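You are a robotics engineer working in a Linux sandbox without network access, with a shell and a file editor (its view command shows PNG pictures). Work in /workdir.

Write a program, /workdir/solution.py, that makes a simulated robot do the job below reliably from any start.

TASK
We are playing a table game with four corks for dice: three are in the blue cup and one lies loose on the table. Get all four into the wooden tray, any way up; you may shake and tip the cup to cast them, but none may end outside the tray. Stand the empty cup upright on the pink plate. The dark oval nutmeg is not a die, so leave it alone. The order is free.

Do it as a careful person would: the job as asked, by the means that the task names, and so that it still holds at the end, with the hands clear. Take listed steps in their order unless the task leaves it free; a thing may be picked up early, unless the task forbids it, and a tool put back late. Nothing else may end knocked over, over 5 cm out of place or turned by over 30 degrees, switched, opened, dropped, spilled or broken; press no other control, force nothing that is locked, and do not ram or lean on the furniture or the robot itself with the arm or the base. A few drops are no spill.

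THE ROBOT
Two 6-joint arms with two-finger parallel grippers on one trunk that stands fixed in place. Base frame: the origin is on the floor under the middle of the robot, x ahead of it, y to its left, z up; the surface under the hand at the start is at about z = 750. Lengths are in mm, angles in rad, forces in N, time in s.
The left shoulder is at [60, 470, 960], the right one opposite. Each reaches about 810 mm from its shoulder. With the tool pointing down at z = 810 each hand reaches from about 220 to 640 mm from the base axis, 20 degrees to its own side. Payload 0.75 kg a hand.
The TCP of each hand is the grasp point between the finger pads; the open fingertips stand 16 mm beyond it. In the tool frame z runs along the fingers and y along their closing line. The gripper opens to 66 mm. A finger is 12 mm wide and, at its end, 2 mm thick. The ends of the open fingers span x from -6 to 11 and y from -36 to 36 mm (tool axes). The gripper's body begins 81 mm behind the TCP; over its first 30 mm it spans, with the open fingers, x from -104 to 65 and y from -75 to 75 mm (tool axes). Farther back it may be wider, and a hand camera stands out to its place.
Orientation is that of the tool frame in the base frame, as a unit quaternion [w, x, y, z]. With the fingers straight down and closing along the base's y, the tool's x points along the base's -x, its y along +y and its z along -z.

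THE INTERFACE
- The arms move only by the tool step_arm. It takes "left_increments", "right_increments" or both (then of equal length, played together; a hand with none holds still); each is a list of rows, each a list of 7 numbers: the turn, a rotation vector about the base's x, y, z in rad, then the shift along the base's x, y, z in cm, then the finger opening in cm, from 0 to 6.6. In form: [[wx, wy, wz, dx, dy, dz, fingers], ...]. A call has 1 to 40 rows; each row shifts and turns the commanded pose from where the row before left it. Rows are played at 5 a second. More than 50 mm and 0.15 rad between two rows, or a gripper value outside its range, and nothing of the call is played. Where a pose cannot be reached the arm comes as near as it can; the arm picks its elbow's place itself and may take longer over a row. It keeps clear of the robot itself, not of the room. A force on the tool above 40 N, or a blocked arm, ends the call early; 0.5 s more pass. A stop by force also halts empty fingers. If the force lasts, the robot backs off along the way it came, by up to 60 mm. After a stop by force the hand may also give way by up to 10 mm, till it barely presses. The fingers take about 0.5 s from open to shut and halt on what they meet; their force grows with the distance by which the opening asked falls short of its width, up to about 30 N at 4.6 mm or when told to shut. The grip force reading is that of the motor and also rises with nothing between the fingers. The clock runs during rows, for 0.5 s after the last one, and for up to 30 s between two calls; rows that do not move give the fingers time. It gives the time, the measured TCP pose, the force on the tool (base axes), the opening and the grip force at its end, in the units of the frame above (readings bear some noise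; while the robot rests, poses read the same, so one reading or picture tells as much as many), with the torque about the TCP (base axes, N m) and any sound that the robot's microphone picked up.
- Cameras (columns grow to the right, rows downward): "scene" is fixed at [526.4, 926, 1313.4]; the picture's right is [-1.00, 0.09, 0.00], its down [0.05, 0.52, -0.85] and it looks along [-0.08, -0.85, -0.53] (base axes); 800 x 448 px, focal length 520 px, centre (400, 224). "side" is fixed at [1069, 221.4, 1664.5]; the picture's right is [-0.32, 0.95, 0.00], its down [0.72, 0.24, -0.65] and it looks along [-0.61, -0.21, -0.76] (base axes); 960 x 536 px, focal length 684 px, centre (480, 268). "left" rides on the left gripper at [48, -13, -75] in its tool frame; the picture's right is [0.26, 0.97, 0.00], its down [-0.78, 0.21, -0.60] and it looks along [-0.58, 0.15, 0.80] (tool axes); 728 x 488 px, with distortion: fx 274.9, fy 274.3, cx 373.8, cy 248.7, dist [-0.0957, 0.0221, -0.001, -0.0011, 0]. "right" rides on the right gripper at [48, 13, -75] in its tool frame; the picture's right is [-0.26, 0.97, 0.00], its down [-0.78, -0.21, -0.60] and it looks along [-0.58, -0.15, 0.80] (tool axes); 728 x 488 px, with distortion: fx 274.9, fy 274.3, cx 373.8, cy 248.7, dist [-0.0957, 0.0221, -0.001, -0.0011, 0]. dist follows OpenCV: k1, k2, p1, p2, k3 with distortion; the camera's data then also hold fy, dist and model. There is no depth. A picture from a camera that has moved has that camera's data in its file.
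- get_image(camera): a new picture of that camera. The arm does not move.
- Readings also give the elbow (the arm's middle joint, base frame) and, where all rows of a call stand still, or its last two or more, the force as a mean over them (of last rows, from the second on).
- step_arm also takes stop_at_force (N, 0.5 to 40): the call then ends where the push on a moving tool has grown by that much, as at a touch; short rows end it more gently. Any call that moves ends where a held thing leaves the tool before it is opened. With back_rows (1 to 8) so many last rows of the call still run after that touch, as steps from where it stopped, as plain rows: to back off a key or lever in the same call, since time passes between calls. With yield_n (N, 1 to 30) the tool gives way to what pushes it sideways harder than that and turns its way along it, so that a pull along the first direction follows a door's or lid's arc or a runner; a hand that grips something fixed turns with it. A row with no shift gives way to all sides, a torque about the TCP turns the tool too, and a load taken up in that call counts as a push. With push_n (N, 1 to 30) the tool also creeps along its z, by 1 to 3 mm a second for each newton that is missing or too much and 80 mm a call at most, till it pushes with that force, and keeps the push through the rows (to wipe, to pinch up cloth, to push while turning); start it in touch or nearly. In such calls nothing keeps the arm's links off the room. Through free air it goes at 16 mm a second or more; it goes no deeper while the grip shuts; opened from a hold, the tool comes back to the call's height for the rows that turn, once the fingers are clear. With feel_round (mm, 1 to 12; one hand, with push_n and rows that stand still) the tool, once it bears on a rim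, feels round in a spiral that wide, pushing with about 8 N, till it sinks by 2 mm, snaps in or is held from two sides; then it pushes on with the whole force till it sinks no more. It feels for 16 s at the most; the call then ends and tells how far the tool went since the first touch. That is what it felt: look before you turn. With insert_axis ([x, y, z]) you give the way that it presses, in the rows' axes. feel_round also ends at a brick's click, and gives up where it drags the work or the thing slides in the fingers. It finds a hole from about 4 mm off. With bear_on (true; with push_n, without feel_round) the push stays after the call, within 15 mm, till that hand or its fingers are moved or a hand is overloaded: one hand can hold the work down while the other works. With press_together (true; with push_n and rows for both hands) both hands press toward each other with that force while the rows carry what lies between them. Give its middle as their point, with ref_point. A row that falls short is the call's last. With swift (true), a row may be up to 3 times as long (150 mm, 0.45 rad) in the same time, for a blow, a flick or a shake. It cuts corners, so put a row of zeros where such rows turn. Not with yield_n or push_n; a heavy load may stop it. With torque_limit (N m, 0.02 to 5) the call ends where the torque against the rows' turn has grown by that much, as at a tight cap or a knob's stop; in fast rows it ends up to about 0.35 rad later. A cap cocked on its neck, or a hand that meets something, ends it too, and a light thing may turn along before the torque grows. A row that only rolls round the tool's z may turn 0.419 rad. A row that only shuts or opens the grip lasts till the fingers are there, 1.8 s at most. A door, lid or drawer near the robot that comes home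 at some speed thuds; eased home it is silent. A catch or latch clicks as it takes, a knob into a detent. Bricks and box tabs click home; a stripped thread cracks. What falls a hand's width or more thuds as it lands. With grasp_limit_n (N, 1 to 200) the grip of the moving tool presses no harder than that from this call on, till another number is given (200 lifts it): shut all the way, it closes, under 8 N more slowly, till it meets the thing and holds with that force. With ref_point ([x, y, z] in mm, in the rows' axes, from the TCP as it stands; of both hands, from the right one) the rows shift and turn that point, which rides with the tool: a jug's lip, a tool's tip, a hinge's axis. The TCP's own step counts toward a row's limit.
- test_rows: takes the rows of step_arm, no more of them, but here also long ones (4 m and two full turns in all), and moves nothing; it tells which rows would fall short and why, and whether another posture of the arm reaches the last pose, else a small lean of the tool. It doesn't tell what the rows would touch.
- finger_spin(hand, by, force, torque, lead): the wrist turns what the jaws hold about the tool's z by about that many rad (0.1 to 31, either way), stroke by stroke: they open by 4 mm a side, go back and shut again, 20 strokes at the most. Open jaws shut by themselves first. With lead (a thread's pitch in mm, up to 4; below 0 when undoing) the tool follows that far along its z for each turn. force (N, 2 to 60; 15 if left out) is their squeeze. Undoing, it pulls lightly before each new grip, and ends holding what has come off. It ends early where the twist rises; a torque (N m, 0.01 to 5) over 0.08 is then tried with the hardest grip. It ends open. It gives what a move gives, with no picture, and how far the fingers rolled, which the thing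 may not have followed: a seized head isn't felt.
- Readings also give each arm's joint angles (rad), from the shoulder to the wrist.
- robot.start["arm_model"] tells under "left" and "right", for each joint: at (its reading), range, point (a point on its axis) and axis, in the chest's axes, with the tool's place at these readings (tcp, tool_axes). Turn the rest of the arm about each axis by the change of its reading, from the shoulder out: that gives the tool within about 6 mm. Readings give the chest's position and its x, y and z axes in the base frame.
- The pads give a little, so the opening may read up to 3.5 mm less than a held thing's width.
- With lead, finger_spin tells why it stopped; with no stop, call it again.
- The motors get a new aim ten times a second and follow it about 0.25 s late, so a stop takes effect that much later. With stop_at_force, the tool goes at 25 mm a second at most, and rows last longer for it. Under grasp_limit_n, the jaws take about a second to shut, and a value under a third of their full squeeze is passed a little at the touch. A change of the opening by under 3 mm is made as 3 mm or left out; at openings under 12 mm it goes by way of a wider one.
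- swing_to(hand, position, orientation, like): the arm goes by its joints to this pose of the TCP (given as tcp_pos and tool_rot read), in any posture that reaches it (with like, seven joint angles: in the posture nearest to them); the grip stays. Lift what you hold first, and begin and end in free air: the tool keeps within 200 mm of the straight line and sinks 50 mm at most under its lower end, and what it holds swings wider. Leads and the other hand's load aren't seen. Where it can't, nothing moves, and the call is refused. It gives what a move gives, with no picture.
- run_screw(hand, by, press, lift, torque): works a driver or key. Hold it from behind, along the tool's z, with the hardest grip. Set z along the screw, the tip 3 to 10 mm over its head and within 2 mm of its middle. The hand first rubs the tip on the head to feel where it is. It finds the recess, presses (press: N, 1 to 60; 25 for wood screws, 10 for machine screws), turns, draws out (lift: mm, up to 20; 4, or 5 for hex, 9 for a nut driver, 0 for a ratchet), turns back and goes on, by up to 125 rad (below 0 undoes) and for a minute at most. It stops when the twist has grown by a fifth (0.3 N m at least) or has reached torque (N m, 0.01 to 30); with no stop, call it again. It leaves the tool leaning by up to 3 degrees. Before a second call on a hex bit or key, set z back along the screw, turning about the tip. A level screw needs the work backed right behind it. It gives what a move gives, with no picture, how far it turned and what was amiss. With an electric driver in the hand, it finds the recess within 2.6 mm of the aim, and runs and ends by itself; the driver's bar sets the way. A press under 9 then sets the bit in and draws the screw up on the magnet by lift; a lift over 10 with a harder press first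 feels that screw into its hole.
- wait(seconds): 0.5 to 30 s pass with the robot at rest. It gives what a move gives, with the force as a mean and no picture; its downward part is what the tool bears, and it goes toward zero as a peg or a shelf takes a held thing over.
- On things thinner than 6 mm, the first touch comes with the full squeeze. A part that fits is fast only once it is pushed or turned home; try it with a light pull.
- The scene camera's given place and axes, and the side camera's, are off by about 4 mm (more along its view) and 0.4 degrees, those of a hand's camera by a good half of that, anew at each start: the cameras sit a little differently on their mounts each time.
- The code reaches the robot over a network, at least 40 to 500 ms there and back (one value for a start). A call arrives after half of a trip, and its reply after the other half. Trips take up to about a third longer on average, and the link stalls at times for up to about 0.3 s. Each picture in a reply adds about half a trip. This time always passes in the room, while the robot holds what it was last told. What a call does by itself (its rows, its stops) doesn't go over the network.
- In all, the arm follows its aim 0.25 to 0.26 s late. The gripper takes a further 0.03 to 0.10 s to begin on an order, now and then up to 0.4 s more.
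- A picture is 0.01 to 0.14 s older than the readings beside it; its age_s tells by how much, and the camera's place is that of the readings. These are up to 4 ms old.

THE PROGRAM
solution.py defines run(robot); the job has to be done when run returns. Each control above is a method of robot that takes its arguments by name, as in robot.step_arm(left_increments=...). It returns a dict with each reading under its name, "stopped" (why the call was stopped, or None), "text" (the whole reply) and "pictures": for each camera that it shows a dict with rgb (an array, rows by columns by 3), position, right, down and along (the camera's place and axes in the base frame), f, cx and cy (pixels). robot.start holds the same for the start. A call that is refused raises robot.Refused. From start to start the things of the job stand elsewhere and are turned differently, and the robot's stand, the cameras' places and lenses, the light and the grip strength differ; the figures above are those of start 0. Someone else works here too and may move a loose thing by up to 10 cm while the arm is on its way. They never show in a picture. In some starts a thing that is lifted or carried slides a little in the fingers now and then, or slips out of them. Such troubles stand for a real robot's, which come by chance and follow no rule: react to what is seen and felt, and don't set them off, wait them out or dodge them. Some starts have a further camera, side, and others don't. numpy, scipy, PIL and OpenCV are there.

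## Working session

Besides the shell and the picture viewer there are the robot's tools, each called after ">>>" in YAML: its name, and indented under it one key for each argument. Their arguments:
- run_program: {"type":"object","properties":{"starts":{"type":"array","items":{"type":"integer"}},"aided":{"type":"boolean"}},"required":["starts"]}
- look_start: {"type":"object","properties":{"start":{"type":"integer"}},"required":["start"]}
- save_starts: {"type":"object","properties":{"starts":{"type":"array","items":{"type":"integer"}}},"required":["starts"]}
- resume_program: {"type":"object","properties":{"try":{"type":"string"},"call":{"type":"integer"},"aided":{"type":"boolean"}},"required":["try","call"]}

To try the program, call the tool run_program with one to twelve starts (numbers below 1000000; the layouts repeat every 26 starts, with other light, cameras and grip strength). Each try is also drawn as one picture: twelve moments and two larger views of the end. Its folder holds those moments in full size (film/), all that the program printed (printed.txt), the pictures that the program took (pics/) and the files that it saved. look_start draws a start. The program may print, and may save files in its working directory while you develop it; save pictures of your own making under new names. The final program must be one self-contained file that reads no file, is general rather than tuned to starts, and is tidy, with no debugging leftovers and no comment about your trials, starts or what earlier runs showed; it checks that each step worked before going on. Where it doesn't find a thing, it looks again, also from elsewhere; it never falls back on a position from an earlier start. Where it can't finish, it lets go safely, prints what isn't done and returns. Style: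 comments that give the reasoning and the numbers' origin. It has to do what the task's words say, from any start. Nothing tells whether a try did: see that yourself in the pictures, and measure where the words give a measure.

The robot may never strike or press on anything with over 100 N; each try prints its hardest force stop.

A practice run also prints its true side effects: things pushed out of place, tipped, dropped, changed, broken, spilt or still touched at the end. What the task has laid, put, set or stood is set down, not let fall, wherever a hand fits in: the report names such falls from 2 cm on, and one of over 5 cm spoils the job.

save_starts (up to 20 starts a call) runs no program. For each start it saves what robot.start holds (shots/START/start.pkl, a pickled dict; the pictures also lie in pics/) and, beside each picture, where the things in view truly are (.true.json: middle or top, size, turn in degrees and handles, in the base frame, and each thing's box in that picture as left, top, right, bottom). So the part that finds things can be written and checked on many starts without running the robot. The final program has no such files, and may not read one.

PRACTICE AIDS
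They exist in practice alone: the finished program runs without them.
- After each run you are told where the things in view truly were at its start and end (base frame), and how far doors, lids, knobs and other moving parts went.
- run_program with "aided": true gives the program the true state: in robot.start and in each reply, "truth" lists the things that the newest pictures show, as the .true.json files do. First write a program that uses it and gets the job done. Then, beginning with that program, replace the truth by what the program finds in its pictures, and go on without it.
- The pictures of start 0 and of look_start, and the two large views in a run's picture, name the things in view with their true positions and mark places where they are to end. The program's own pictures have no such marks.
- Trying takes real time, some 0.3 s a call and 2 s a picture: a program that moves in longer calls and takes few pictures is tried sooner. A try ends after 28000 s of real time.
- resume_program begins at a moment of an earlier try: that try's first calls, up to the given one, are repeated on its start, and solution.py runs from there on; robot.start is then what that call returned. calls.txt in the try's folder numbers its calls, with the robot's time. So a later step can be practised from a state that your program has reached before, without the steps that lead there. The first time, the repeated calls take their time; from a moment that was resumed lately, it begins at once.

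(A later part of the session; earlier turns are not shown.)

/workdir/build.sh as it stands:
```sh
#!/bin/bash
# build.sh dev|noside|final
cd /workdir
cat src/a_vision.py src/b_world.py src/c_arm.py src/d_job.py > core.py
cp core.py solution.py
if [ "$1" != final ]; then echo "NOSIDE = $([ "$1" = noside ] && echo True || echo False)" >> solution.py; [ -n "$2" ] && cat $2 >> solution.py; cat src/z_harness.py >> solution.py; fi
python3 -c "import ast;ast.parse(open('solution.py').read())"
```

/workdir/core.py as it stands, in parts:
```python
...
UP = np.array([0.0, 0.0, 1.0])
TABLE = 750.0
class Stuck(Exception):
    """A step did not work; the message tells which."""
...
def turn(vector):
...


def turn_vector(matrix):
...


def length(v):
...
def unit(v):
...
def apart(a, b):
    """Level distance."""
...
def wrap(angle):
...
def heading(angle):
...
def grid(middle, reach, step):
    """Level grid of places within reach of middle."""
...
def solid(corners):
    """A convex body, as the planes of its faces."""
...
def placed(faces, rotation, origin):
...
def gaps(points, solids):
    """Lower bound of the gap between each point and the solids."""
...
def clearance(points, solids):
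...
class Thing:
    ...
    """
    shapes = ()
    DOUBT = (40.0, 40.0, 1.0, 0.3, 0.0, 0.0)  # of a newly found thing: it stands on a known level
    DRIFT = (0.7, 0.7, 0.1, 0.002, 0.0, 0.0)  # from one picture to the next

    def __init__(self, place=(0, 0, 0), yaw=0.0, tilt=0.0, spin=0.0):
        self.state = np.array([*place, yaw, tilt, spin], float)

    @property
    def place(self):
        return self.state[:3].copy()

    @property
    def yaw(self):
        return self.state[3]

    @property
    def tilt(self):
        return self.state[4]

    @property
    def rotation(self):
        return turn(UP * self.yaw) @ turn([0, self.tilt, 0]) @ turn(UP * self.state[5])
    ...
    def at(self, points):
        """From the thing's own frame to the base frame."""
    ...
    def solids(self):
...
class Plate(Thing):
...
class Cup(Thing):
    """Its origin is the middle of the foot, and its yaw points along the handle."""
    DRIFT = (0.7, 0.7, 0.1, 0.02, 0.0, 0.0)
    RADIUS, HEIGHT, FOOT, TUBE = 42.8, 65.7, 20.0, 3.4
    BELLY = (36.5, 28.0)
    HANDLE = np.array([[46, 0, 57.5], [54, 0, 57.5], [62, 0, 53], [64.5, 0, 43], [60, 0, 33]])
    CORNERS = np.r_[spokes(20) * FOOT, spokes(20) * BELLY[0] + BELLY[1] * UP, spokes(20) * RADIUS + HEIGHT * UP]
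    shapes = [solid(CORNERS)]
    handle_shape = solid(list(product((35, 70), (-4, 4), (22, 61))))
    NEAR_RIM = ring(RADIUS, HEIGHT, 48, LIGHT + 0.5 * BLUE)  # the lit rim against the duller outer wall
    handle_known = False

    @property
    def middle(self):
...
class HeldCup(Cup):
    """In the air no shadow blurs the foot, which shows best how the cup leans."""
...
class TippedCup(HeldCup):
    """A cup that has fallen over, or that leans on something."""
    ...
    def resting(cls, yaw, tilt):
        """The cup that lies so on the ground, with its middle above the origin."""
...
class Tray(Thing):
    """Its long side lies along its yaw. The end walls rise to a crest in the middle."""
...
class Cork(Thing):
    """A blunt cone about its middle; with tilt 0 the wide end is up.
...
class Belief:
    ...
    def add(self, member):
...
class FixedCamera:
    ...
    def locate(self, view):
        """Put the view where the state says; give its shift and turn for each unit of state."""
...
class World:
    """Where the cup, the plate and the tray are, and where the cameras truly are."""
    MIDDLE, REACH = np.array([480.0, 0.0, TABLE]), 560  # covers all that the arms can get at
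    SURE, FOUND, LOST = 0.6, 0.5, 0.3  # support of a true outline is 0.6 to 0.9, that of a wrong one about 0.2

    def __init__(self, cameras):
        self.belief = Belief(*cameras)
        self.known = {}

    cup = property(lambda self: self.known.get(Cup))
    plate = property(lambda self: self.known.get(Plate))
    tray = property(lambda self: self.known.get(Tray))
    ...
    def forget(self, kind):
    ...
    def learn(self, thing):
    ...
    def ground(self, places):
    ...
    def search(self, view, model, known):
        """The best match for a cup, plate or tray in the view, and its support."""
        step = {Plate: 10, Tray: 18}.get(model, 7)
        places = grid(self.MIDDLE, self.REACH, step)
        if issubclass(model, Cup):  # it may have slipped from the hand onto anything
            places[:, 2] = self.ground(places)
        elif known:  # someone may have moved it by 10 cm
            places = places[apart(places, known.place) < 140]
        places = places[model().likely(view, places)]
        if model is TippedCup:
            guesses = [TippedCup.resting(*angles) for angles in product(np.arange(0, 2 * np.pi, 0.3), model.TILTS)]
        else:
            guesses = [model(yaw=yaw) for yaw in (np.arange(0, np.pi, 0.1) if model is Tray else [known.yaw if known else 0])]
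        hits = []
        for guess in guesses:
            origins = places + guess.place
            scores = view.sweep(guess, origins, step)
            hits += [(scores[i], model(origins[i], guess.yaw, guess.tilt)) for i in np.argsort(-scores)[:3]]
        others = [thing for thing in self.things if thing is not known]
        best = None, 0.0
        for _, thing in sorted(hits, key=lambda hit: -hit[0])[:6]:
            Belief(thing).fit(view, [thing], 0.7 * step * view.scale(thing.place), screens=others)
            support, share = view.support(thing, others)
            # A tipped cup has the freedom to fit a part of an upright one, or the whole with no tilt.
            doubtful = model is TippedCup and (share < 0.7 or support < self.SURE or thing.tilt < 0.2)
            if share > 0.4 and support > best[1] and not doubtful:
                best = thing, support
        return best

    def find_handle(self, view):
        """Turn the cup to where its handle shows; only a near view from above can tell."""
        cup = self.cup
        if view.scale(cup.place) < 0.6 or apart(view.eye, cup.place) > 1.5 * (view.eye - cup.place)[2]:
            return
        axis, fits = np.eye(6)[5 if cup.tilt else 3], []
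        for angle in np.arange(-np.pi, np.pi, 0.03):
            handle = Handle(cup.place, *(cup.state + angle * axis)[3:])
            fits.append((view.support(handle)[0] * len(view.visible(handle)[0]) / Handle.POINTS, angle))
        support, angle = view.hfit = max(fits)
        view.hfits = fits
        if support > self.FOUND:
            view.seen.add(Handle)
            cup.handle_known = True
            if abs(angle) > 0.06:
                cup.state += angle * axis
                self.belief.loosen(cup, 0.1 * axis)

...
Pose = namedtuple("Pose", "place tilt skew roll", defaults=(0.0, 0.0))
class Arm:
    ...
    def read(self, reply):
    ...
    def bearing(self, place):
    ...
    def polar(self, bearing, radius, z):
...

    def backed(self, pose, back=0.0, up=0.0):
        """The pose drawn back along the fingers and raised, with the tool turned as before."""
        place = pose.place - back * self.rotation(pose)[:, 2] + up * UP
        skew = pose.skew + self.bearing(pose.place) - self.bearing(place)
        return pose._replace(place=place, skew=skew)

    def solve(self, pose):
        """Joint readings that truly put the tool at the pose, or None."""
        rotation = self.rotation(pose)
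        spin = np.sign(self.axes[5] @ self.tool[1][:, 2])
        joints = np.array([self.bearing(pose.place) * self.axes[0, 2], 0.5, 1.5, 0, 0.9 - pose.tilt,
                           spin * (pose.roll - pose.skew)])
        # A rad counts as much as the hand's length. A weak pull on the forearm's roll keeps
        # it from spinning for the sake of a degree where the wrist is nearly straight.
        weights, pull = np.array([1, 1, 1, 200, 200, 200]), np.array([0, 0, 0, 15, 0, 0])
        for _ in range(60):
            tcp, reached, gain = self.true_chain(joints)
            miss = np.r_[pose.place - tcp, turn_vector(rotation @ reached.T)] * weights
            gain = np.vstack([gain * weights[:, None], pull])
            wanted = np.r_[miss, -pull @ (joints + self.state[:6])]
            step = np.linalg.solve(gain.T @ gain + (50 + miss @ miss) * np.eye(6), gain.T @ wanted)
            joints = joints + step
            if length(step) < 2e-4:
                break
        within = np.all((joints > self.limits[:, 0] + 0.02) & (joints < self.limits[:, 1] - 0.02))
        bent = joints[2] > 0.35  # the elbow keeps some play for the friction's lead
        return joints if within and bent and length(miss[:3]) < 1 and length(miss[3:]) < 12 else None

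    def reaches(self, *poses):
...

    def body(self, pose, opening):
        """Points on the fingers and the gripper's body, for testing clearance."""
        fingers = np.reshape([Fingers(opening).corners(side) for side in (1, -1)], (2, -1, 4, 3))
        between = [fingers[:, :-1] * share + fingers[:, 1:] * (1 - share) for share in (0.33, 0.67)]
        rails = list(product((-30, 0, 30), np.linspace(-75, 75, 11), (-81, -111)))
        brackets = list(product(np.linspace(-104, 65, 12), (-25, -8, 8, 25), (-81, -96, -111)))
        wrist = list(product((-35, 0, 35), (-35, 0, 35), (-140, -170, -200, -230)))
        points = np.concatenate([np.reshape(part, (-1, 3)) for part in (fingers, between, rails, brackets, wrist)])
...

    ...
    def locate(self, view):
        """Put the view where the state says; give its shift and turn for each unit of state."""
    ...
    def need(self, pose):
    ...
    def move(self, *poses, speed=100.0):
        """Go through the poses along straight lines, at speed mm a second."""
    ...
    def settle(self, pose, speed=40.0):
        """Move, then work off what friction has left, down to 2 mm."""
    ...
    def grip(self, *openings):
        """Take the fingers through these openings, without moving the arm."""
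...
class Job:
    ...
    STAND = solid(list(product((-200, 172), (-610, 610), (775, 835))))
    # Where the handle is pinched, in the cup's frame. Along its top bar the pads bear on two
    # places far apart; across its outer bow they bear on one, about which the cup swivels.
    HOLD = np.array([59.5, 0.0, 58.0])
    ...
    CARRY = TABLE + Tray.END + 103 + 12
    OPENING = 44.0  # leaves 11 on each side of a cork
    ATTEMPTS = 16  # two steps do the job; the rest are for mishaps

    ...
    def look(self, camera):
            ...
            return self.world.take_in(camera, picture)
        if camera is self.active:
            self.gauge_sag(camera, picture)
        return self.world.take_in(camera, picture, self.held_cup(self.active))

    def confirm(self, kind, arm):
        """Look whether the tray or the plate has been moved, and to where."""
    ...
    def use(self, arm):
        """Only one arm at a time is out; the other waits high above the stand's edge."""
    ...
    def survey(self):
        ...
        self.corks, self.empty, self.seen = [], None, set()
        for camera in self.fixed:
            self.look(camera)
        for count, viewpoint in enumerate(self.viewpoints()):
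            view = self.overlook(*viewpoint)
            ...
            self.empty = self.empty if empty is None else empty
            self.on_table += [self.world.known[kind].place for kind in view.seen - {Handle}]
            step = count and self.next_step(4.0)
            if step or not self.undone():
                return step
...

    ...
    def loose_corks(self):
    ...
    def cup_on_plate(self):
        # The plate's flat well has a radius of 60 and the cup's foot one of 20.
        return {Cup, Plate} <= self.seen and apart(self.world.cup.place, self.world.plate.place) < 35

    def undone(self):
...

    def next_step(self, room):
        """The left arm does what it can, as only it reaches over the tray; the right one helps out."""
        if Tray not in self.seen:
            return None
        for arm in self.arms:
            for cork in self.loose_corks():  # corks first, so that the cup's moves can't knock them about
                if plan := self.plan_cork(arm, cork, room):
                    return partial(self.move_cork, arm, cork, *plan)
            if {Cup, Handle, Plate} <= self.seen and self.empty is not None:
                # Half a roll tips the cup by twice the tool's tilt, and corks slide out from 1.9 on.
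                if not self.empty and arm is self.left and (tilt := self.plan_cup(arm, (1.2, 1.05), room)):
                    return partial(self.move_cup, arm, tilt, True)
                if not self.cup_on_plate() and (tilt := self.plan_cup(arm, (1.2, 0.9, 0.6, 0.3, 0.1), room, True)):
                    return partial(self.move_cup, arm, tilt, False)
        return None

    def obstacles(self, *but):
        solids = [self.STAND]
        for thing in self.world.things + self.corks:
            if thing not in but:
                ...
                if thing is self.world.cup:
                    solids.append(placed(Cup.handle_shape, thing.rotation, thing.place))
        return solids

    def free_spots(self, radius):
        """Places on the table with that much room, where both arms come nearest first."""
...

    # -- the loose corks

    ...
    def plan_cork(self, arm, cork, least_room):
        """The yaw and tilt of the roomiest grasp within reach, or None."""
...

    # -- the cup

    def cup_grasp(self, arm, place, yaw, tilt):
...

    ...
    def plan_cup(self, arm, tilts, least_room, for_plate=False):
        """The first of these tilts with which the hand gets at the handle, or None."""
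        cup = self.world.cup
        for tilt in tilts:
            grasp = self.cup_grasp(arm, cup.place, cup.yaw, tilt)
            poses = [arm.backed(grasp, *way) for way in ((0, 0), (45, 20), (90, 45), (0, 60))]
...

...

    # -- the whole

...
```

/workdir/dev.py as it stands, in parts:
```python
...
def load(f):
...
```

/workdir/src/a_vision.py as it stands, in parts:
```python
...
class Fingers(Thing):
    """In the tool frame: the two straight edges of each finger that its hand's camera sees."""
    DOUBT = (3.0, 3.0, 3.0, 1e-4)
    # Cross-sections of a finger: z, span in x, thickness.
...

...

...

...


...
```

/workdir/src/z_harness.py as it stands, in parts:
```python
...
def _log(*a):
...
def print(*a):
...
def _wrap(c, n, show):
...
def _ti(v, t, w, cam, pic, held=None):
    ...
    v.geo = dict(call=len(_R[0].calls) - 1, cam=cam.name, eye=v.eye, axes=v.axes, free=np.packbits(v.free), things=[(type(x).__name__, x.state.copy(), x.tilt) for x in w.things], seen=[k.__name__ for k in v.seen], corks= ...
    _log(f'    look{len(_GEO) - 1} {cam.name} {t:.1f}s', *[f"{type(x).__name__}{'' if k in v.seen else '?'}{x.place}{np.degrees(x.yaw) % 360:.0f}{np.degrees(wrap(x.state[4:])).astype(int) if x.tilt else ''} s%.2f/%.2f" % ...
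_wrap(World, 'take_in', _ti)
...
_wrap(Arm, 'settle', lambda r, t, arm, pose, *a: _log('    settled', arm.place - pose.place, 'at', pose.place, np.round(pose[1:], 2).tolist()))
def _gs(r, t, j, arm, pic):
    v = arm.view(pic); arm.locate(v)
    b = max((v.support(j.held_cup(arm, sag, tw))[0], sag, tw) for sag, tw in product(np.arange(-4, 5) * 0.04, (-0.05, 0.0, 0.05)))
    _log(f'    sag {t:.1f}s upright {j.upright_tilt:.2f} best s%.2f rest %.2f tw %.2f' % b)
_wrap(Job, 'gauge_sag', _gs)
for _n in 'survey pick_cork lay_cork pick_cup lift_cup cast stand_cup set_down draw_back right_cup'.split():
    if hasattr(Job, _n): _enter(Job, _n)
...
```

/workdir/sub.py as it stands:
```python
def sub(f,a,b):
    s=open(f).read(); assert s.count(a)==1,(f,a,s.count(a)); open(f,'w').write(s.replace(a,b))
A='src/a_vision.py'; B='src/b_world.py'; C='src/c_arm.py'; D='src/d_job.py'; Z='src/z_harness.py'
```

```bash
cd /workdir && python3 - <<'EOF'
from sub import *
sub(B,"    SURE, FOUND, LOST = 0.6, 0.5, 0.3  # support of a true outline is 0.6 to 0.9, that of a wrong one about 0.2",
"    # The support of a true outline is 0.6 to 0.95, that of a wrong one about 0.2; that of\n    # the cup in a wrong posture reaches 0.6.\n    SURE, FOUND, LOST = 0.7, 0.5, 0.3")
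sub(B,"support < self.SURE or thing.tilt < 0.2)","support < 0.6 or thing.tilt < 0.2)")
sub(B,'''        support, angle = view.hfit = max(fits)
        view.hfits = fits
        if support > self.FOUND:
            view.seen.add(Handle)
''','''        support, angle = max(fits)
        if support > 0.42:  # wrong angles stay under 0.4
''')
sub(B,'''yaw in (np.arange(0, np.pi, 0.1) if model is Tray else [known.yaw if known else 0])]''','''yaw in (np.arange(0, np.pi, 0.1) if model is Tray else [(known or model()).yaw])]''')
sub(C,'''    def backed(self, pose''','''    def pose_for(self, place, rotation, near=Pose(None, 0.0)):
        """The pose with this rotation whose angles follow on from those of near."""
        skew = near.skew + wrap(np.arctan2(rotation[1, 2], rotation[0, 2]) - self.bearing(place) - near.skew)
        pose = Pose(place, np.arccos(-rotation[2, 2].clip(-1, 1)), skew, near.roll + skew - near.skew)
        return pose._replace(roll=pose.roll + turn_vector(self.rotation(pose).T @ rotation)[2])

    def backed(self, pose''')
sub(C,'''        rotation = self.rotation(pose)
        spin = np.sign(self.axes[5] @ self.tool[1][:, 2])
        joints = np.array([self.bearing(pose.place) * self.axes[0, 2], 0.5, 1.5, 0, 0.9 - pose.tilt,
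                           spin * (pose.roll - pose.skew)])
''','''        rotation = self.rotation(pose)
        upper_arm, forearm, hand = length(np.diff([*self.pivots[[1, 2, 4]], self.tool[0]], axis=0))
        wrist = pose.place - hand * rotation[:, 2]
        if length(wrist - self.shoulder) > upper_arm + forearm + 10:
            return None
        spin = np.sign(self.axes[5] @ self.tool[1][:, 2])
        joints = np.array([self.bearing(wrist) * self.axes[0, 2], 0.5, 1.5, 0, 0.9 - pose.tilt * np.cos(pose.skew),
                           spin * (pose.roll - pose.skew)])
''')
sub(C,'''    def body(self, pose''','''    def follows(self, poses):
        """Whether the arm gets through these poses with no joint spinning from one to the next."""
        last = None
        for joints in map(self.solve, poses):
            if joints is None or last is not None and np.abs(joints - last).max() > 0.8:
                return False
            last = joints
        return True

    def body(self, pose''')
sub(A,'''    @property
    def middle(self):
        return self.at(self.HEIGHT / 2 * UP)
''','''    @property
    def middle(self):
        return self.at(self.MIDDLE)

    def handle_solid(self):
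        return placed(self.handle_shape, self.rotation, self.place)
''')
sub(A,"    BELLY = (36.5, 28.0)\n","    BELLY, MIDDLE = (36.5, 28.0), HEIGHT / 2 * UP\n")
sub(D,'''                    solids.append(placed(Cup.handle_shape, thing.rotation, thing.place))''','''                    solids.append(thing.handle_solid())''')
sub(D,'''        for camera in self.fixed:
            self.look(camera)
        for count''','''        if self.world.cup:
            self.world.cup.handle_known = False
        for camera in self.fixed:
            self.look(camera)
        for count''')
sub(D,"for kind in view.seen - {Handle}]","for kind in view.seen]")
sub(D,'''            step = count and self.next_step(4.0)
''','''            step = count >= (1 if self.corks else 2) and self.next_step(4.0)
''')
sub(D,'''        return {Cup, Plate} <= self.seen and apart(self.world.cup.place, self.world.plate.place) < 35
''','''        cup = self.world.cup
        return {Cup, Plate} <= self.seen and not cup.tilt and apart(cup.place, self.world.plate.place) < 35
''')
s=open(D).read()
a=s.index("    def next_step(self, room):"); b=s.index("    def obstacles(self")
s=s[:a]+'''    def next_step(self, room):
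        """Corks come first, so that the cup's moves can't knock them about."""
        if Tray not in self.seen:
            return None
        for arm, cork in product(self.arms, self.loose_corks()):
            if plan := self.plan_cork(arm, cork, room):
                return partial(self.move_cork, arm, cork, *plan)
        cup = self.world.cup
        if not {Cup, Plate} <= self.seen or not cup.handle_known:
            return None
        if not cup.tilt:
            if self.empty is None or self.empty and self.cup_on_plate():
                return None
            if tilt := self.plan_cup(cup, room):
                return partial(self.move_cup, tilt)
        plan = self.plan_righting(room)
        return plan and partial(self.right_cup, *plan)

'''+s[b:]
a=s.index("    def free_spots(self"); b=s.index("    # -- the loose corks")
s=s[:a]+'''    def free_spots(self, radius, *but):
        """Places on the table with that much room, where both arms come nearest first."""
        spots, obstacles = grid(World.MIDDLE, 300, 15), self.obstacles(*but)
        table = solid(np.reshape(np.array(self.on_table)[:, None] + list(product((-20, 20), repeat=3)), (-1, 3)))
        spots = [spot for spot in spots[gaps(spots, [table]) < 0]
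                 if clearance(grid(spot + 12 * UP, radius, 5), obstacles) > 0]
        return sorted(spots, key=lambda spot: max(apart(spot, arm.shoulder) for arm in self.arms))

'''+s[b:]
a=s.index("    # -- the cup\n"); b=s.index("    # -- the whole")
s=s[:a]+'''    # -- the cup by its handle, with the left arm: only that one reaches over the tray

    def handle_grasp(self, cup, tilt):
        tcp = cup.at(self.HOLD)
        return Pose(tcp, tilt, wrap(cup.yaw + np.pi - self.left.bearing(tcp)))

    def facing_left(self, spot, aside=0.0):
        """A cup on this spot with its handle toward the left arm."""
        return Cup(spot, self.left.bearing(spot) + np.pi + aside)

    def plate_spots(self):
        middle = self.world.plate.place + Plate.WELL * UP
        return sorted(grid(middle, 25, 8), key=lambda spot: apart(spot, middle))

    def cup_goal(self, spots, tilt):
        """The cup as it would stand on the first of these spots that is free and within reach, or None."""
        arm, obstacles = self.left, self.obstacles(self.world.cup, self.world.plate)
        for goal in map(self.facing_left, spots):
            pose = self.handle_grasp(goal, tilt)
            points = [arm.body(arm.backed(pose, back), self.OPENING) for back in (0, 25, 50)] + [goal.at(Cup.CORNERS)]
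            if clearance(np.concatenate(points), obstacles) > 4 and arm.reaches(pose, arm.backed(pose, 0, 40)):
                return goal
        return None

    def plan_cup(self, cup, least_room):
        """The tool's tilt with which the hand gets at the handle, or None."""
        arm, obstacles = self.left, self.obstacles(self.world.cup)
        for tilt in 1.2, 1.05:  # half a roll tips the cup by twice that, and corks slide out from 1.9 on
            poses = [arm.backed(self.handle_grasp(cup, tilt), *way) for way in ((90, 45), (45, 20), (0, 0), (0, 60))]
            if (abs(poses[2].skew) < 0.9 and arm.reaches(*poses)
                    and clearance(np.concatenate([arm.body(pose, self.OPENING) for pose in poses]), obstacles) > least_room
                    and (not self.empty or self.cup_goal(self.plate_spots(), tilt))):
                return tilt
        return None

    def move_cup(self, tilt):
        home = self.pick_cup(self.left, partial(self.handle_grasp, tilt=tilt), self.OPENING, 0.5)
        self.upright_tilt = tilt
        try:
            self.lift_cup()
            if not self.empty:
                self.cast()
            self.stand_cup()
        except Stuck:
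            if self.left.holding:
                self.lift_cup()
                self.set_down(home, tilt)
            raise

    def pick_cup(self, arm, grasp_for, opening, slope):
        """Come in along the fingers and down a slope, correcting the aim from each picture. Gives the cup."""
        self.use(arm)
        cup = self.world.cup
        arm.swing(arm.backed(grasp_for(cup), 90, 90 * slope + 45))
        arm.opening = opening
        for back in (90, 45, 0):
            (arm.move if back else arm.settle)(arm.backed(grasp_for(cup), back, back * slope))
            before = cup.middle
            if Cup not in self.look(arm).seen or self.world.cup is not cup or apart(cup.middle, before) > 15:
                raise Stuck("the cup is not where it was seen")
        if length(grasp_for(cup).place - arm.place) > 2.5:
            arm.settle(grasp_for(cup))
        arm.grip(14, 0)  # in two goes, so that the fingers meet the cup slowly
        if not arm.holding or arm.gap > 12:
            raise Stuck("the fingers missed the cup")
        self.world.forget(Cup)
        return cup

    def held_cup(self, sag=0.0, twist=0.0):
        """The cup as it hangs from the unrolled hand."""
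        arm = self.left
        cup = HeldCup(yaw=arm.bearing(arm.place) + arm.pose.skew + np.pi + twist,
                      tilt=arm.pose.tilt - self.upright_tilt - sag)
        cup.state[:3] = arm.place - cup.at(self.HOLD)
        return cup

    def gauge_sag(self, picture):
        """Find how far the cup has swivelled between the fingers."""
        view = self.left.view(picture)
        self.left.locate(view)
        support, sag = max((view.support(self.held_cup(sag, twist))[0], sag)
                           for sag, twist in product(np.arange(-20, 30) * 0.04, (-0.05, 0.0, 0.05)))
        if support > World.LOST and abs(sag) > 0.1:  # less than that is the fit's own error
            self.upright_tilt += sag

    def upright(self, place):
        """The pose with the TCP at place that keeps the held cup upright, as far as the wrist allows."""
        return Pose(place, min(self.upright_tilt, 1.6))

    def lift_cup(self):
        arm = self.left
        start = arm.pose._replace(place=arm.place)
        if start.place[2] < self.CARRY - 60 and not start.roll:
            arm.move(arm.backed(start, 0, 25), speed=40)
            self.look(arm)
        high = arm.polar(arm.bearing(start.place), min(apart(start.place, arm.shoulder), 680), self.CARRY)
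        arm.move(self.upright(high), speed=60)
        self.look(arm)

    def cast_pose(self):
        """Where to roll the cup over: as low as clears the tray, and aimed at its middle."""
        arm, tray = self.left, self.world.tray
        places = grid(tray.place, 220, 10)
        ahead = unit((places - arm.shoulder) * [1, 1, 0])
        # The corks come to rest about 20 ahead of the TCP and 30 to 130 to its left.
        landing = places + 20 * ahead + 75 * np.cross(UP, ahead)
        cost = apart(landing, tray.place) + 5 * np.maximum(apart(places, arm.shoulder) - 670, 0)
        best = np.argmin(cost + 5 * np.maximum(85 - tray.room(places + self.HOLD[0] * ahead), 0))
        if tray.room(landing[best]) < 40:
            raise Stuck("the tray is out of reach")
        corners = (self.held_cup().at(Cup.CORNERS) - arm.place) @ arm.rotation(arm.pose)
        obstacles = self.obstacles()
        for z in np.arange(self.CARRY - 70, self.CARRY + 30, 5):
            pose = self.upright(np.r_[places[best, :2], z])
            swept = np.concatenate([np.r_[arm.body(rolled, arm.gap), corners @ arm.rotation(rolled).T + pose.place]
                                    for rolled in (pose._replace(roll=roll) for roll in np.linspace(0, -2.8, 12))])
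            if clearance(swept, obstacles) > 15 and swept[:, 2].min() > TABLE + Tray.FLOOR + 2 * Cork.HALF + 8:
                break
        return pose

    def cast(self):
        arm = self.left
        for _ in range(2):
            self.confirm(Tray, arm)
            pose = self.cast_pose()
            arm.move(arm.backed(pose, 0, self.CARRY - pose.place[2]), speed=80)
        tipped = pose._replace(roll=-2.8)  # just short of the wrist's stop
        arm.move(pose, tipped, arm.backed(tipped, 0, self.CARRY - pose.place[2]), speed=80)
        self.lift_cup()

    def stand_cup(self):
        """Come in along the arm's line, where the hand's camera keeps the plate in view."""
        arm = self.left
        for short, up in ((140, 110), (40, 40), (0, 0)):
            self.confirm(Plate, arm)
            tilt = min(self.upright_tilt, 1.33)  # beyond that the camera under the hand comes within 15 of the table
            goal = self.cup_goal(self.plate_spots(), tilt) or self.cup_goal(self.free_spots(50), tilt)
            if not goal:
                raise Stuck("no free spot for the cup is within reach")
            if short:
                place = goal.at(self.HOLD + [short, 0, up])
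                arm.move(self.upright(place))
        self.set_down(goal, tilt)

    def set_down(self, goal, tilt):
        """Land the cup on the lowest edge of its foot, rock it level about that edge, and let go."""
        arm, release, lean = self.left, self.handle_grasp(goal, tilt), tilt - self.upright_tilt
        edge = goal.at(np.array([np.sign(lean) * Cup.FOOT, 0, 0]))
        landing = release._replace(place=edge + turn(lean * goal.rotation[:, 1]) @ (release.place - edge))
        arm.move(arm.backed(landing, 0, max(arm.place[2] - landing.place[2] - 15, 20)), speed=60)
        arm.move(landing, arm.backed(release, 0, -1), speed=30)
        arm.grip(14, 40)
        self.upright_tilt = None
        self.world.learn(goal)
        arm.move(arm.backed(release, 50, 5), arm.backed(release, 110, 90))

    # -- the cup by its wall, with either arm: for a cup that has fallen over or whose handle is out of reach

    @staticmethod
    def pinch(angle, lean, roll):
        """Place and rotation of the tool in the cup's frame, at that angle from the handle, 7 under the rim."""
        wall = turn(UP * angle) @ turn([0, 0.165, 0])  # the upper cone's slope
        return ((Cup.RADIUS - 1.3) * heading(angle) + Cup.HEIGHT * UP - 7 * wall[:, 2],
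                wall @ turn([np.pi + lean, 0, 0]) @ turn(UP * roll))

    @staticmethod
    def wall_grasp(arm, pinch, cup):
        return arm.pose_for(cup.at(pinch[0]), cup.rotation @ pinch[1])

    def righting_goals(self):
        """Ways to stand the cup, each with a cost that grows by 100 for each further step that it will need."""
        cup, plate = self.world.cup, self.plate_spots()[0]
        spots, obstacles = [plate], self.obstacles(cup, self.world.plate)
        for spot in self.free_spots(50, cup):
            if min(apart(spot, other) for other in spots) > 35:
                spots.append(spot)
        for spot, aside in product(spots[:5], np.arange(-7, 9) * np.pi / 8):
            goal = self.facing_left(spot, aside)
            if clearance(goal.at(np.r_[Cup.CORNERS, Cup.HANDLE]), obstacles) > 8:
                steps = 0 if self.empty and spot is plate else 1 if self.plan_cup(goal, 8.0) else 2
                yield 100 * steps + 20 * abs(aside) * (steps > 0), goal

    def plan_righting(self, least_room):
        """The arm, the pinch and the goal that do the most good with the most room, or None."""
        cup, goals, plans = self.world.cup, list(self.righting_goals()), []
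        obstacles = self.obstacles(cup) + [cup.handle_solid(), self.LOW]
        for arm, angle, lean, roll in product(self.arms, np.arange(3, 14) * np.pi / 8, np.linspace(-0.8, 0.8, 5),
                                              (-np.pi / 2, np.pi / 2)):
            pinch = self.pinch(angle, lean, roll)
            poses = [arm.backed(self.wall_grasp(arm, pinch, cup), *way) for way in ((0, 0), (45, 0), (90, 0), (90, 45))]
            room = clearance(np.concatenate([arm.body(pose, self.PINCH_OPENING) for pose in poses]), obstacles)
            if room > least_room and arm.follows(poses):
                plans += [(cost - min(room, 12) + 8 * abs(lean) + 3 * length(turn_vector(goal.rotation @ cup.rotation.T)),
                           arm, pinch, goal) for cost, goal in goals]
        for _, *plan in sorted(plans, key=lambda plan: plan[0]):
            if self.righting_path(cup, *plan):
                return plan
        return None

    def righting_path(self, cup, arm, pinch, goal):
        """Poses that lift the cup, turn it the shortest way, so that its mouth only rises, and stand it; or None."""
        swing, obstacles = turn_vector(goal.rotation @ cup.rotation.T), self.obstacles(cup) + [self.LOW]
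        shell = np.r_[Cup.CORNERS, Cup.HANDLE] - Cup.MIDDLE
        for height in 95, 145:  # the shell reaches 67 from the cup's middle; this clears a cork, or else the tray
            poses, points = [self.wall_grasp(arm, pinch, cup)], []
            for share in np.linspace(0, 1, 9):
                middle = np.r_[(cup.middle + share * (goal.middle - cup.middle))[:2], TABLE + height]
                rotation = turn(share * swing) @ cup.rotation
                poses.append(arm.pose_for(middle + rotation @ (pinch[0] - Cup.MIDDLE), rotation @ pinch[1], poses[-1]))
                points.append(middle + shell @ rotation.T)
            release = arm.pose_for(goal.at(pinch[0]), goal.rotation @ pinch[1], poses[-1])
            poses += [release, arm.backed(release, 60)]
            if not arm.reaches(release):
                return None
            points += [arm.body(pose, self.PINCH_OPENING) for pose in poses[1:]]
            if clearance(np.concatenate(points), obstacles) > 6 and arm.follows(poses):
                return poses
        return None

    def right_cup(self, arm, pinch, goal):
        cup = self.pick_cup(arm, partial(self.wall_grasp, arm, pinch), self.PINCH_OPENING, 0.0)
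        path = self.righting_path(cup, arm, pinch, goal)
        if not path:
            raise Stuck("the cup can't be stood up from this grasp")
        grasp, *carried, release, clear = path
        try:
            arm.move(*carried, arm.backed(release, 0, 20), speed=60)
            arm.move(arm.backed(release, 0, -1), speed=25)
        except Stuck:
            if arm.holding:
                arm.move(carried[0], grasp, speed=60)
            raise
        arm.grip(14, self.PINCH_OPENING)
        self.world.learn(goal)
        arm.move(clear)

'''+s[b:]
s=s.replace("self.gauge_sag(camera, picture)","self.gauge_sag(picture)").replace("self.held_cup(self.active)","self.held_cup()").replace("if camera is self.active:","if camera is self.left:")
s=s.replace('''    OPENING = 44.0  # leaves 11 on each side of a cork
''','''    OPENING, PINCH_OPENING = 44.0, 28.0  # leave 11 or more on each side of a cork, and of the cup's wall
''').replace('''    # Where the handle is pinched''','''    LOW = np.array([[*UP, -TABLE - 17]])  # all up to the height of the nutmeg, wherever that lies
    # Where the handle is pinched''')
open(D,'w').write(s)
sub(Z,"def _gs(r, t, j, arm, pic):\n","def _gs(r, t, j, pic):\n    arm = j.left\n")
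sub(Z,"j.held_cup(arm, sag, tw)","j.held_cup(sag, tw)")
sub(Z,", 'H' if Handle in v.seen else '')",", 'H' if w.cup and w.cup.handle_known else '')")
sub(Z,"_wrap(Job, 'gauge_sag', _gs)","""_wrap(Job, 'gauge_sag', _gs)
_wrap(Job, 'plan_righting', lambda r, t, j, room: _log(f'    plan_righting {t:.1f}s', *([r[0].name, 'pinch', r[1][0], r[1][1][:, 2], 'goal', r[2].place, int(np.degrees(r[2].yaw)), np.round(j.wall_grasp(r[0], r[1], j.world.cup)[1:], 2)] if r else [None])))""")
EOF
./build.sh noside; cat > t14.py <<'EOF'
from core import *
import pickle,time,sys,multiprocessing as mp
np.set_printoptions(precision=2,suppress=True,linewidth=170)
st=pickle.load(open('runs/012_start15/rec.pkl','rb'))[0]
class R: start=st
def mk():
    j=Job(R); w=j.world
    w.learn(Tray((660,209,750),np.radians(45))); w.learn(Plate((428,-163,750)))
    j.on_table=[w.tray.place,w.plate.place,np.array([403,35,750.])]
    j.seen={Cup,Plate,Tray}
    return j
def one(a):
    p,tilt,yaw=a
    j=mk(); c=TippedCup.resting(np.radians(yaw),tilt); c.state[:3]+=[*p,j.world.ground(np.array([*p,0.]))]; c.state[5]=1.0*(-1)**(yaw//30); j.world.learn(c)
    t=time.time(); r=j.plan_righting(4.0); t=time.time()-t
    return '%s%s/%.0f'%(r[0].name[0],'+' if j.plan_cup(r[2],4) else '.',t) if r else '--/%.0f'%t
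if __name__=='__main__':
    j=mk(); print(length(np.diff([*j.left.pivots[[1,2,4]],j.left.tool[0]],axis=0)))
    P=mp.Pool(2)
    print('yaw',list(range(0,360,30)))
    for p in ((330,25),(420,0),(620,150)):
        for tilt in (1.04,1.41):
            print(p,tilt,*P.map(one,[(p,tilt,y) for y in range(0,360,30)]),flush=True)
EOF
OMP_NUM_THREADS=1 timeout 570 python3 t14.py
```

```text
Traceback (most recent call last):
  File "/workdir/t14.py", line 18, in <module>
    j=mk(); print(length(np.diff([*j.left.pivots[[1,2,4]],j.left.tool[0]],axis=0)))
  File "/workdir/t14.py", line 7, in mk
    j=Job(R); w=j.world
  File "/workdir/core.py", line 1155, in __init__
    self.arms = self.left, self.right = Arm(robot, "left"), Arm(robot, "right")
                                        ~~~^^^^^^^^^^^^^^^
  File "/workdir/core.py", line 905, in __init__
    self.seat_camera(robot.start["pictures"][name])
    ~~~~~~~~~~~~~~~~^^^^^^^^^^^^^^^^^^^^^^^^^^^^^^^
  File "/workdir/core.py", line 1013, in seat_camera
    Belief(fingers).fit(view, [fingers], 10)
    ~~~~~~~~~~~~~~~~~~~^^^^^^^^^^^^^^^^^^^^^
  File "/workdir/core.py", line 593, in fit
    cov = np.linalg.solve(np.eye(len(prior)) + self.cov @ rows.T @ rows, self.cov)
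                                               ~~~~~~~~~^~~~~~~~
ValueError: matmul: Input operand 1 has a mismatch in its core dimension 0, with gufunc signature (n?,k),(k,m?)->(n?,m?) (size 6 is different from 4)
```

```bash
cd /workdir && python3 - <<'EOF'
from sub import *
sub(A,"    DOUBT = (3.0, 3.0, 3.0, 1e-4)","    DOUBT = (3.0, 3.0, 3.0, 0.0, 0.0, 0.0)")
EOF
./build.sh noside; OMP_NUM_THREADS=1 timeout 570 python3 t14.py 2>&1 | tail -12
```

```text
[305.85 299.91 199.71]
yaw [0, 30, 60, 90, 120, 150, 180, 210, 240, 270, 300, 330]
(330, 25) 1.04 l+/1 l+/1 l+/1 l+/1 l+/1 r+/1 r+/1 l+/1 r+/1 r+/1 r+/1 r+/1
(330, 25) 1.41 r+/1 l./1 l./2 l+/1 l./2 r./1 l+/1 l./2 r+/2 r+/1 r+/1 r./2
(420, 0) 1.04 r+/1 l./1 l+/1 l+/1 l+/1 r+/2 l+/2 l+/2 r+/1 r+/1 r+/1 r+/1
(420, 0) 1.41 --/1 l./1 l./1 l+/1 r+/1 r+/1 r+/1 l+/1 r+/2 r+/1 r+/1 r./1
(620, 150) 1.04 --/1 --/1 l+/1 l./2 l+/1 l+/1 l+/1 l+/1 l./2 --/1 --/1 --/1
(620, 150) 1.41 --/1 --/1 l+/1 l+/1 l./2 l+/1 l+/1 l+/1 l./1 --/1 --/1 --/1
```

```bash
cd /workdir && cat > ex/drop.py <<'EOF'

# ---- practice only: let the cup go to exercise the recovery
def _drop(j, towards):
    rng = np.random.default_rng(int(abs(j.robot.start['left_tcp_pos'][0]) * 10) + len(j.robot.calls))
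    arm = j.left
    p = arm.place + (towards - arm.place) * rng.uniform(0.15, 0.45); p[2] = 868
    arm.move(Pose(np.r_[p[:2], j.CARRY], 1.2), Pose(np.r_[p[:2], j.CARRY - 30], rng.uniform(0.4, 1.2), 0.0, rng.choice([-1, 1]) * rng.uniform(0.5, 0.9)))
    arm.move(arm.pose._replace(place=p))
    arm.grip(40)
    raise Stuck('practice drop')
_cast, _stand = Job.cast, Job.stand_cup
def cast(j):
    if not hasattr(j, 'd1'): j.d1 = 1; _drop(j, j.world.plate.place + [60, 40, 0])
    _cast(j)
def stand_cup(j):
    if not hasattr(j, 'd2'):
        j.d2 = 1; j.left.move(j.upright(np.array([380, 50, j.CARRY]))); _drop(j, j.world.plate.place)
    _stand(j)
Job.cast, Job.stand_cup = cast, stand_cup
EOF
./build.sh noside ex/drop.py
cat > lg.sh <<'EOF'
#!/bin/bash
# short story of a run
grep -h -e '^>' -e STUCK -e plan_r -e 'PRINT [DN]' -e Error -e REFUSED runs/$1/log.txt | sed 's/survey/S/; s/> //; s/lift_cup//; s/set_down//; s/draw_back//' | cut -c1-150 | tr '\n' ' ' | sed 's/plan_righting/\n  PR/g; s/  */ /g'; echo
EOF
chmod +x lg.sh
```

```text
(no output)
```

>>> run_program:
  starts: [1,2,3,4]
  aided: true

```text
start 1: the program ran to its end; ended at 184 s after 114 calls; force stops 0; side effects: none; picture: runs/015_start1/film.png
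truly, at the start (base frame, mm): cork middle [345.0, -37.0, 764.0], turned -175.0 degrees; serving tray top [709.0, 175.0, 759.0], turned -128.0 degrees; cork middle [438.0, 0.0, 824.0], turned 45.0 degrees; cork middle [438.0, 0.0, 796.0], turned 45.0 degrees; cork middle [438.0, 0.0, 768.0], turned 45.0 degrees; teacup middle [429.0, 9.0, 783.0], turned 135.0 degrees; side plate middle [494.0, -161.0, 758.0], turned -47.0 degrees; nutmeg middle [427.0, -352.0, 758.0], turned 45.0 degrees; wooden tray middle [709.0, 175.0, 781.0], turned -128.0 degrees
truly, at the end (base frame, mm): cork middle [560.0, 116.0, 773.0], turned 176.0 degrees; serving tray top [709.0, 175.0, 759.0], turned -128.0 degrees; cork middle [600.0, 88.0, 769.0], turned 52.0 degrees; cork middle [392.0, -1.0, 764.0], turned 28.0 degrees; teacup middle [386.0, 8.0, 783.0], turned 162.0 degrees; side plate middle [494.0, -161.0, 758.0], turned -47.0 degrees; nutmeg middle [427.0, -352.0, 758.0], turned 45.0 degrees; wooden tray middle [709.0, 175.0, 781.0], turned -128.0 degrees
Trying again: practice drop
Trying again: stopped in row 5 (left hand): the held thing left the tool; the commanded pose is now the measured one
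Trying again: the left hand can't reach [312.  33. 888.]
Trying again: the left hand can't reach [312.  33. 888.]
Trying again: the left hand can't reach [312.  33. 888.]
Trying again: the left hand can't reach [312.  33. 888.]
Trying again: the left hand can't reach [312.  33. 888.]
Trying again: the left hand can't reach [312.  33. 888.]
Trying again: the left hand can't reach [312.  33. 888.]
Trying again: the left hand can't reach [312.  33. 888.]
Trying again: the left hand can't reach [312.  33. 888.]
Trying again: the left hand can't reach [312.  33. 888.]
Trying again: the left hand can't reach [312.  33. 888.]
The hands could not be parked: the left hand can't reach [312.  33. 888.]
EXC  Plate} <= self.seen and not cup.tilt and apart(cup.place, self.world.plate.place) < 35
                                             ^^^^^^^^
AttributeError: 'NoneType' object has no attribute 'tilt'

start 2: the program ran to its end; ended at 1598 s after 637 calls; force stops 0; side effects: hatch cup tipped; picture: runs/015_start2/film.png
truly, at the start (base frame, mm): cork middle [334.0, -4.0, 764.0], turned -31.0 degrees; serving tray top [733.0, 235.0, 759.0], turned -137.0 degrees; cork middle [474.0, 35.0, 824.0], turned 45.0 degrees; cork middle [474.0, 35.0, 796.0], turned 45.0 degrees; teacup middle [464.0, 45.0, 783.0], turned 135.0 degrees; side plate middle [578.0, -98.0, 758.0], turned -137.0 degrees; nutmeg middle [462.0, -317.0, 758.0], turned 45.0 degrees
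truly, at the end (base frame, mm): cork middle [576.0, 190.0, 773.0], turned 4.0 degrees; serving tray top [729.0, 226.0, 759.0], turned -136.0 degrees; cork middle [604.0, 0.0, 760.0], turned 11.0 degrees; cork middle [527.0, 81.0, 763.0], turned 142.0 degrees; cork middle [515.0, 52.0, 767.0], turned -28.0 degrees; teacup middle [506.0, 67.0, 781.0], turned 137.0 degrees; side plate middle [578.0, -98.0, 758.0], turned -137.0 degrees; nutmeg middle [462.0, -317.0, 758.0], turned 45.0 degrees
Trying again: practice drop
Trying again: the left hand can't reach [548.  72. 824.]
Trying again: the left hand can't reach [549.  72. 824.]
Trying again: the left hand can't reach [549.  73. 824.]
Trying again: the left hand can't reach [550.  71. 826.]
Trying again: the left hand can't reach [552. 117. 837.]
Trying again: the left hand can't reach [551. 118. 837.]
Trying again: the left hand can't reach [551. 119. 837.]
Trying again: the left hand can't reach [552. 118. 838.]
Trying again: the left hand can't reach [552. 118. 838.]
Trying again: the left hand can't reach [544.  98. 831.]
Trying again: the left hand can't reach [551. 118. 838.]
Trying again: the left hand can't reach [552. 118. 838.]
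Trying again: the left hand can't reach [551. 118. 838.]
Trying again: the left hand can't reach [551. 118. 838.]
Not done: only 2 of the 4 corks are seen in the tray; a cork lies outside the tray; the cup is not seen to be empty; the cup is not seen upright on the plate

start 3: the program ran to its end; ended at 564 s after 401 calls; force stops 0; side effects: hatch cup tipped; picture: runs/015_start3/film.png
truly, at the start (base frame, mm): cork middle [303.0, -76.0, 764.0], turned -56.0 degrees; serving tray top [730.0, 250.0, 759.0], turned 57.0 degrees; cork middle [474.0, 35.0, 824.0], turned 45.0 degrees; cork middle [474.0, 35.0, 796.0], turned 45.0 degrees; cork middle [474.0, 35.0, 768.0], turned 45.0 degrees; teacup middle [464.0, 45.0, 783.0], turned 135.0 degrees; side plate middle [467.0, -165.0, 758.0], turned 41.0 degrees; nutmeg middle [462.0, -317.0, 758.0], turned 45.0 degrees
truly, at the end (base frame, mm): cork middle [595.0, 177.0, 773.0], turned -19.0 degrees; serving tray top [730.0, 250.0, 759.0], turned 57.0 degrees; cork middle [572.0, -49.0, 764.0], turned 123.0 degrees; cork middle [429.0, 3.0, 772.0], turned 105.0 degrees; cork middle [450.0, 26.0, 765.0], turned 136.0 degrees; teacup middle [446.0, 29.0, 789.0], turned 126.0 degrees; side plate middle [467.0, -165.0, 758.0], turned 41.0 degrees; nutmeg middle [462.0, -317.0, 758.0], turned 45.0 degrees
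Trying again: practice drop
Trying again: the cork is not where it was seen
Not done: only 2 of the 4 corks are seen in the tray; the cup is not seen to be empty; the cup is not seen upright on the plate

start 4: the program ran to its end; ended at 1505 s after 722 calls; force stops 0; side effects: hatch cup tipped; picture: runs/015_start4/film.png
truly, at the start (base frame, mm): cork middle [329.0, -78.0, 764.0], turned 157.0 degrees; serving tray top [682.0, 130.0, 759.0], turned -140.0 degrees; cork middle [403.0, -35.0, 824.0], turned 45.0 degrees; cork middle [403.0, -35.0, 796.0], turned 45.0 degrees; cork middle [403.0, -35.0, 768.0], turned 45.0 degrees; teacup middle [394.0, -26.0, 783.0], turned 135.0 degrees; side plate middle [478.0, -178.0, 758.0], turned 147.0 degrees; nutmeg middle [391.0, -388.0, 758.0], turned 45.0 degrees; wooden tray middle [682.0, 130.0, 781.0], turned -140.0 degrees
truly, at the end (base frame, mm): cork middle [532.0, 103.0, 773.0], turned 132.0 degrees; serving tray top [682.0, 130.0, 759.0], turned -140.0 degrees; cork middle [473.0, -213.0, 767.0], turned -99.0 degrees; cork middle [471.0, -45.0, 763.0], turned -61.0 degrees; cork middle [443.0, -57.0, 768.0], turned -129.0 degrees; teacup middle [443.0, -39.0, 791.0], turned 118.0 degrees; side plate middle [478.0, -178.0, 758.0], turned 147.0 degrees; nutmeg middle [391.0, -388.0, 758.0], turned 45.0 degrees
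Trying again: practice drop
Trying again: no free spot for the cork is within reach
Trying again: no free spot for the cork is within reach
Trying again: no free spot for the cork is within reach
Trying again: no free spot for the cork is within reach
Trying again: no free spot for the cork is within reach
Trying again: no free spot for the cork is within reach
Trying again: no free spot for the cork is within reach
Trying again: no free spot for the cork is within reach
Trying again: no free spot for the cork is within reach
Trying again: no free spot for the cork is within reach
Trying again: no free spot for the cork is within reach
Trying again: no free spot for the cork is within reach
Trying again: no free spot for the cork is within reach
Not done: only 1 of the 4 corks are seen in the tray; the cup is not seen to be empty; the cup is not seen upright on the plate
```

```bash
cd /workdir && echo 1; grep -n -B12 -A6 'STUCK lift' runs/015_start1/log.txt | grep -v -e look -e sag | cut -c1-150; echo 2; grep -n -m1 -A26 'plan_righting.*left' runs/015_start2/log.txt | sed 's/Tray.*Tipped/Tipped/' | cut -c1-170
```

```text
1
182-  109 step_ l t176.3 [351  29 813] q [ 74  43 107  69 -56 -31] F [-3 14  8] gap 44.0  
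183-      TRUE cork 401 3 765 80 13; cork 421 16 771 31 -54; teac 399 12 783 0 142;
184-  110 step_ l t177.3 [351  28 813] q [ 74  43 107  70 -56 -32] F [-2  8  0] gap 44.0  
185-      TRUE teac 399 12 783 0 143;
186-    settled [ 0.9  0.6 -1.3] at [349.3  22.3 808.2] [1.2, 0.67, 0.0]
187-  111 step_ l t178.6 [351  28 813] q [ 74  43 107  70 -56 -32] F [-1  8  0] gap 14.0  
188-      TRUE cork 400 -2 765 80 26; cork 417 15 771 31 -41; teac 397 6 783 0 156;
189-  112 step_ l t179.9 [351  28 814] q [ 74  43 107  70 -56 -32] F [-2  3 -1] gap 5.3  
190-      TRUE cork 401 -3 766 82 30; cork 416 16 771 29 -34; teac 397 7 784 2 160;
191-> lift_cup
192-  113 step_ l t182.2 [351  27 836] q [ 74  39 107  71 -54 -35] F [-1  2  2] gap 0.0 stopped in row 5 (left hand): the held thing left the tool; th
193-      TRUE cork 394 0 767 82 27; cork 414 8 771 20 -38; teac 391 9 787 7 160;
194:< STUCK lift_cup stopped in row 5 (left hand): the held thing left the tool; the commanded pose is now the measured one
195-PRINT Trying again: stopped in row 5 (left hand): the held thing left the tool; the commanded pose is now the measured one
196-> draw_back
197-  114 step_ l t183.5 [351  26 836] q [ 74  39 107  71 -54 -35] F [-1  2  1] gap 40.0  
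198-      TRUE cork 392 -1 764 86 28; cork 411 9 770 13 -35; teac 386 8 783 0 162;
199-< STUCK draw_back the left hand can't reach [312.  33. 888.]
200-PRINT Trying again: the left hand can't reach [312.  33. 888.]
2
160:    plan_righting 0.8s left pinch [-28.5  28.5  58.8] [-0.2 -0.4 -0.9] goal [465.  45. 750.] 133 [ 1.2 -1.1 -1.8]
161-> right_cup
162-> pick_cup
163-  84 swing r t185.6 [ 331 -473 1075] q [  0 -14 103   0  95  -1] F [11  2  5] gap 65.9  
164-  85 swing l t188.2 [559 157 897] q [14 56 54 67 83 -3] F [-22   7   4] gap 65.9  
165-  86 step_ l t189.8 [562 154 859] q [14 60 53 68 81 -7] F [-18   7   6] gap 28.1  
166-    look34 left 0.2s TippedCup[504.9  32.8 783.5]57[86 66] s0.77/0.79 H
167-  88 step_ l t192.4 [554 115 837] q [18 66 48 72 80 -7] F [-24  10   7] gap 28.1  
168-    look35 left 0.2s TippedCup[504.5  32.5 783.6]56[87 66] s0.77/0.82 H
169-< STUCK pick_cup the left hand can't reach [548.  72. 824.]
170-< STUCK right_cup the left hand can't reach [548.  72. 824.]
171-PRINT Trying again: the left hand can't reach [548.  72. 824.]
172-> draw_back
173-  90 step_ l t194.8 [555 114 839] q [18 66 47 72 80 -6] F [-24   8   6] gap 40.0  
174-  91 step_ l t197.3 [568 169 944] q [12 55 48 69 89  2] F [ 5 -3 -8] gap 40.0  
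175-> survey
176-    look36 scene 0.4s TippedCup[508.2  21.6 785.1]60[80  0] s0.83/1.00 
177-  93 swing l t200.9 [615 278 998] q [19 36 50 -1 76 -1] F [18 -5  1] gap 40.0  
178-  94 step_ l t202.5 [ 616  278 1000] q [19 36 50 -1 75 -1] F [29 -9  5] gap 65.9  
179-    look37 left 0.1s TippedCup?[508.2  21.7 785.1]60[80  0] s0.00/0.00 
180-    corks 1.5s
181-  96 swing l t206.5 [452  78 965] q [45 32 62 -1 72 -1] F [ 19 -18   4] gap 65.9  
182-    look38 left 0.4s TippedCup[507.1  33.9 782.5]58[84 65] s0.86/1.00 H
183-    corks 1.8s [588.5 205.5 773. ] 0 0 s0.95; [616.5   5.5 759.9] 85 107 s0.78;
184-    empty False
185-    plan_righting 0.7s None
186-  98 swing l t212.1 [ 329  469 1073] q [  1 -16 104  -1  94  -1] F [13 -1  4] gap 65.9  
```

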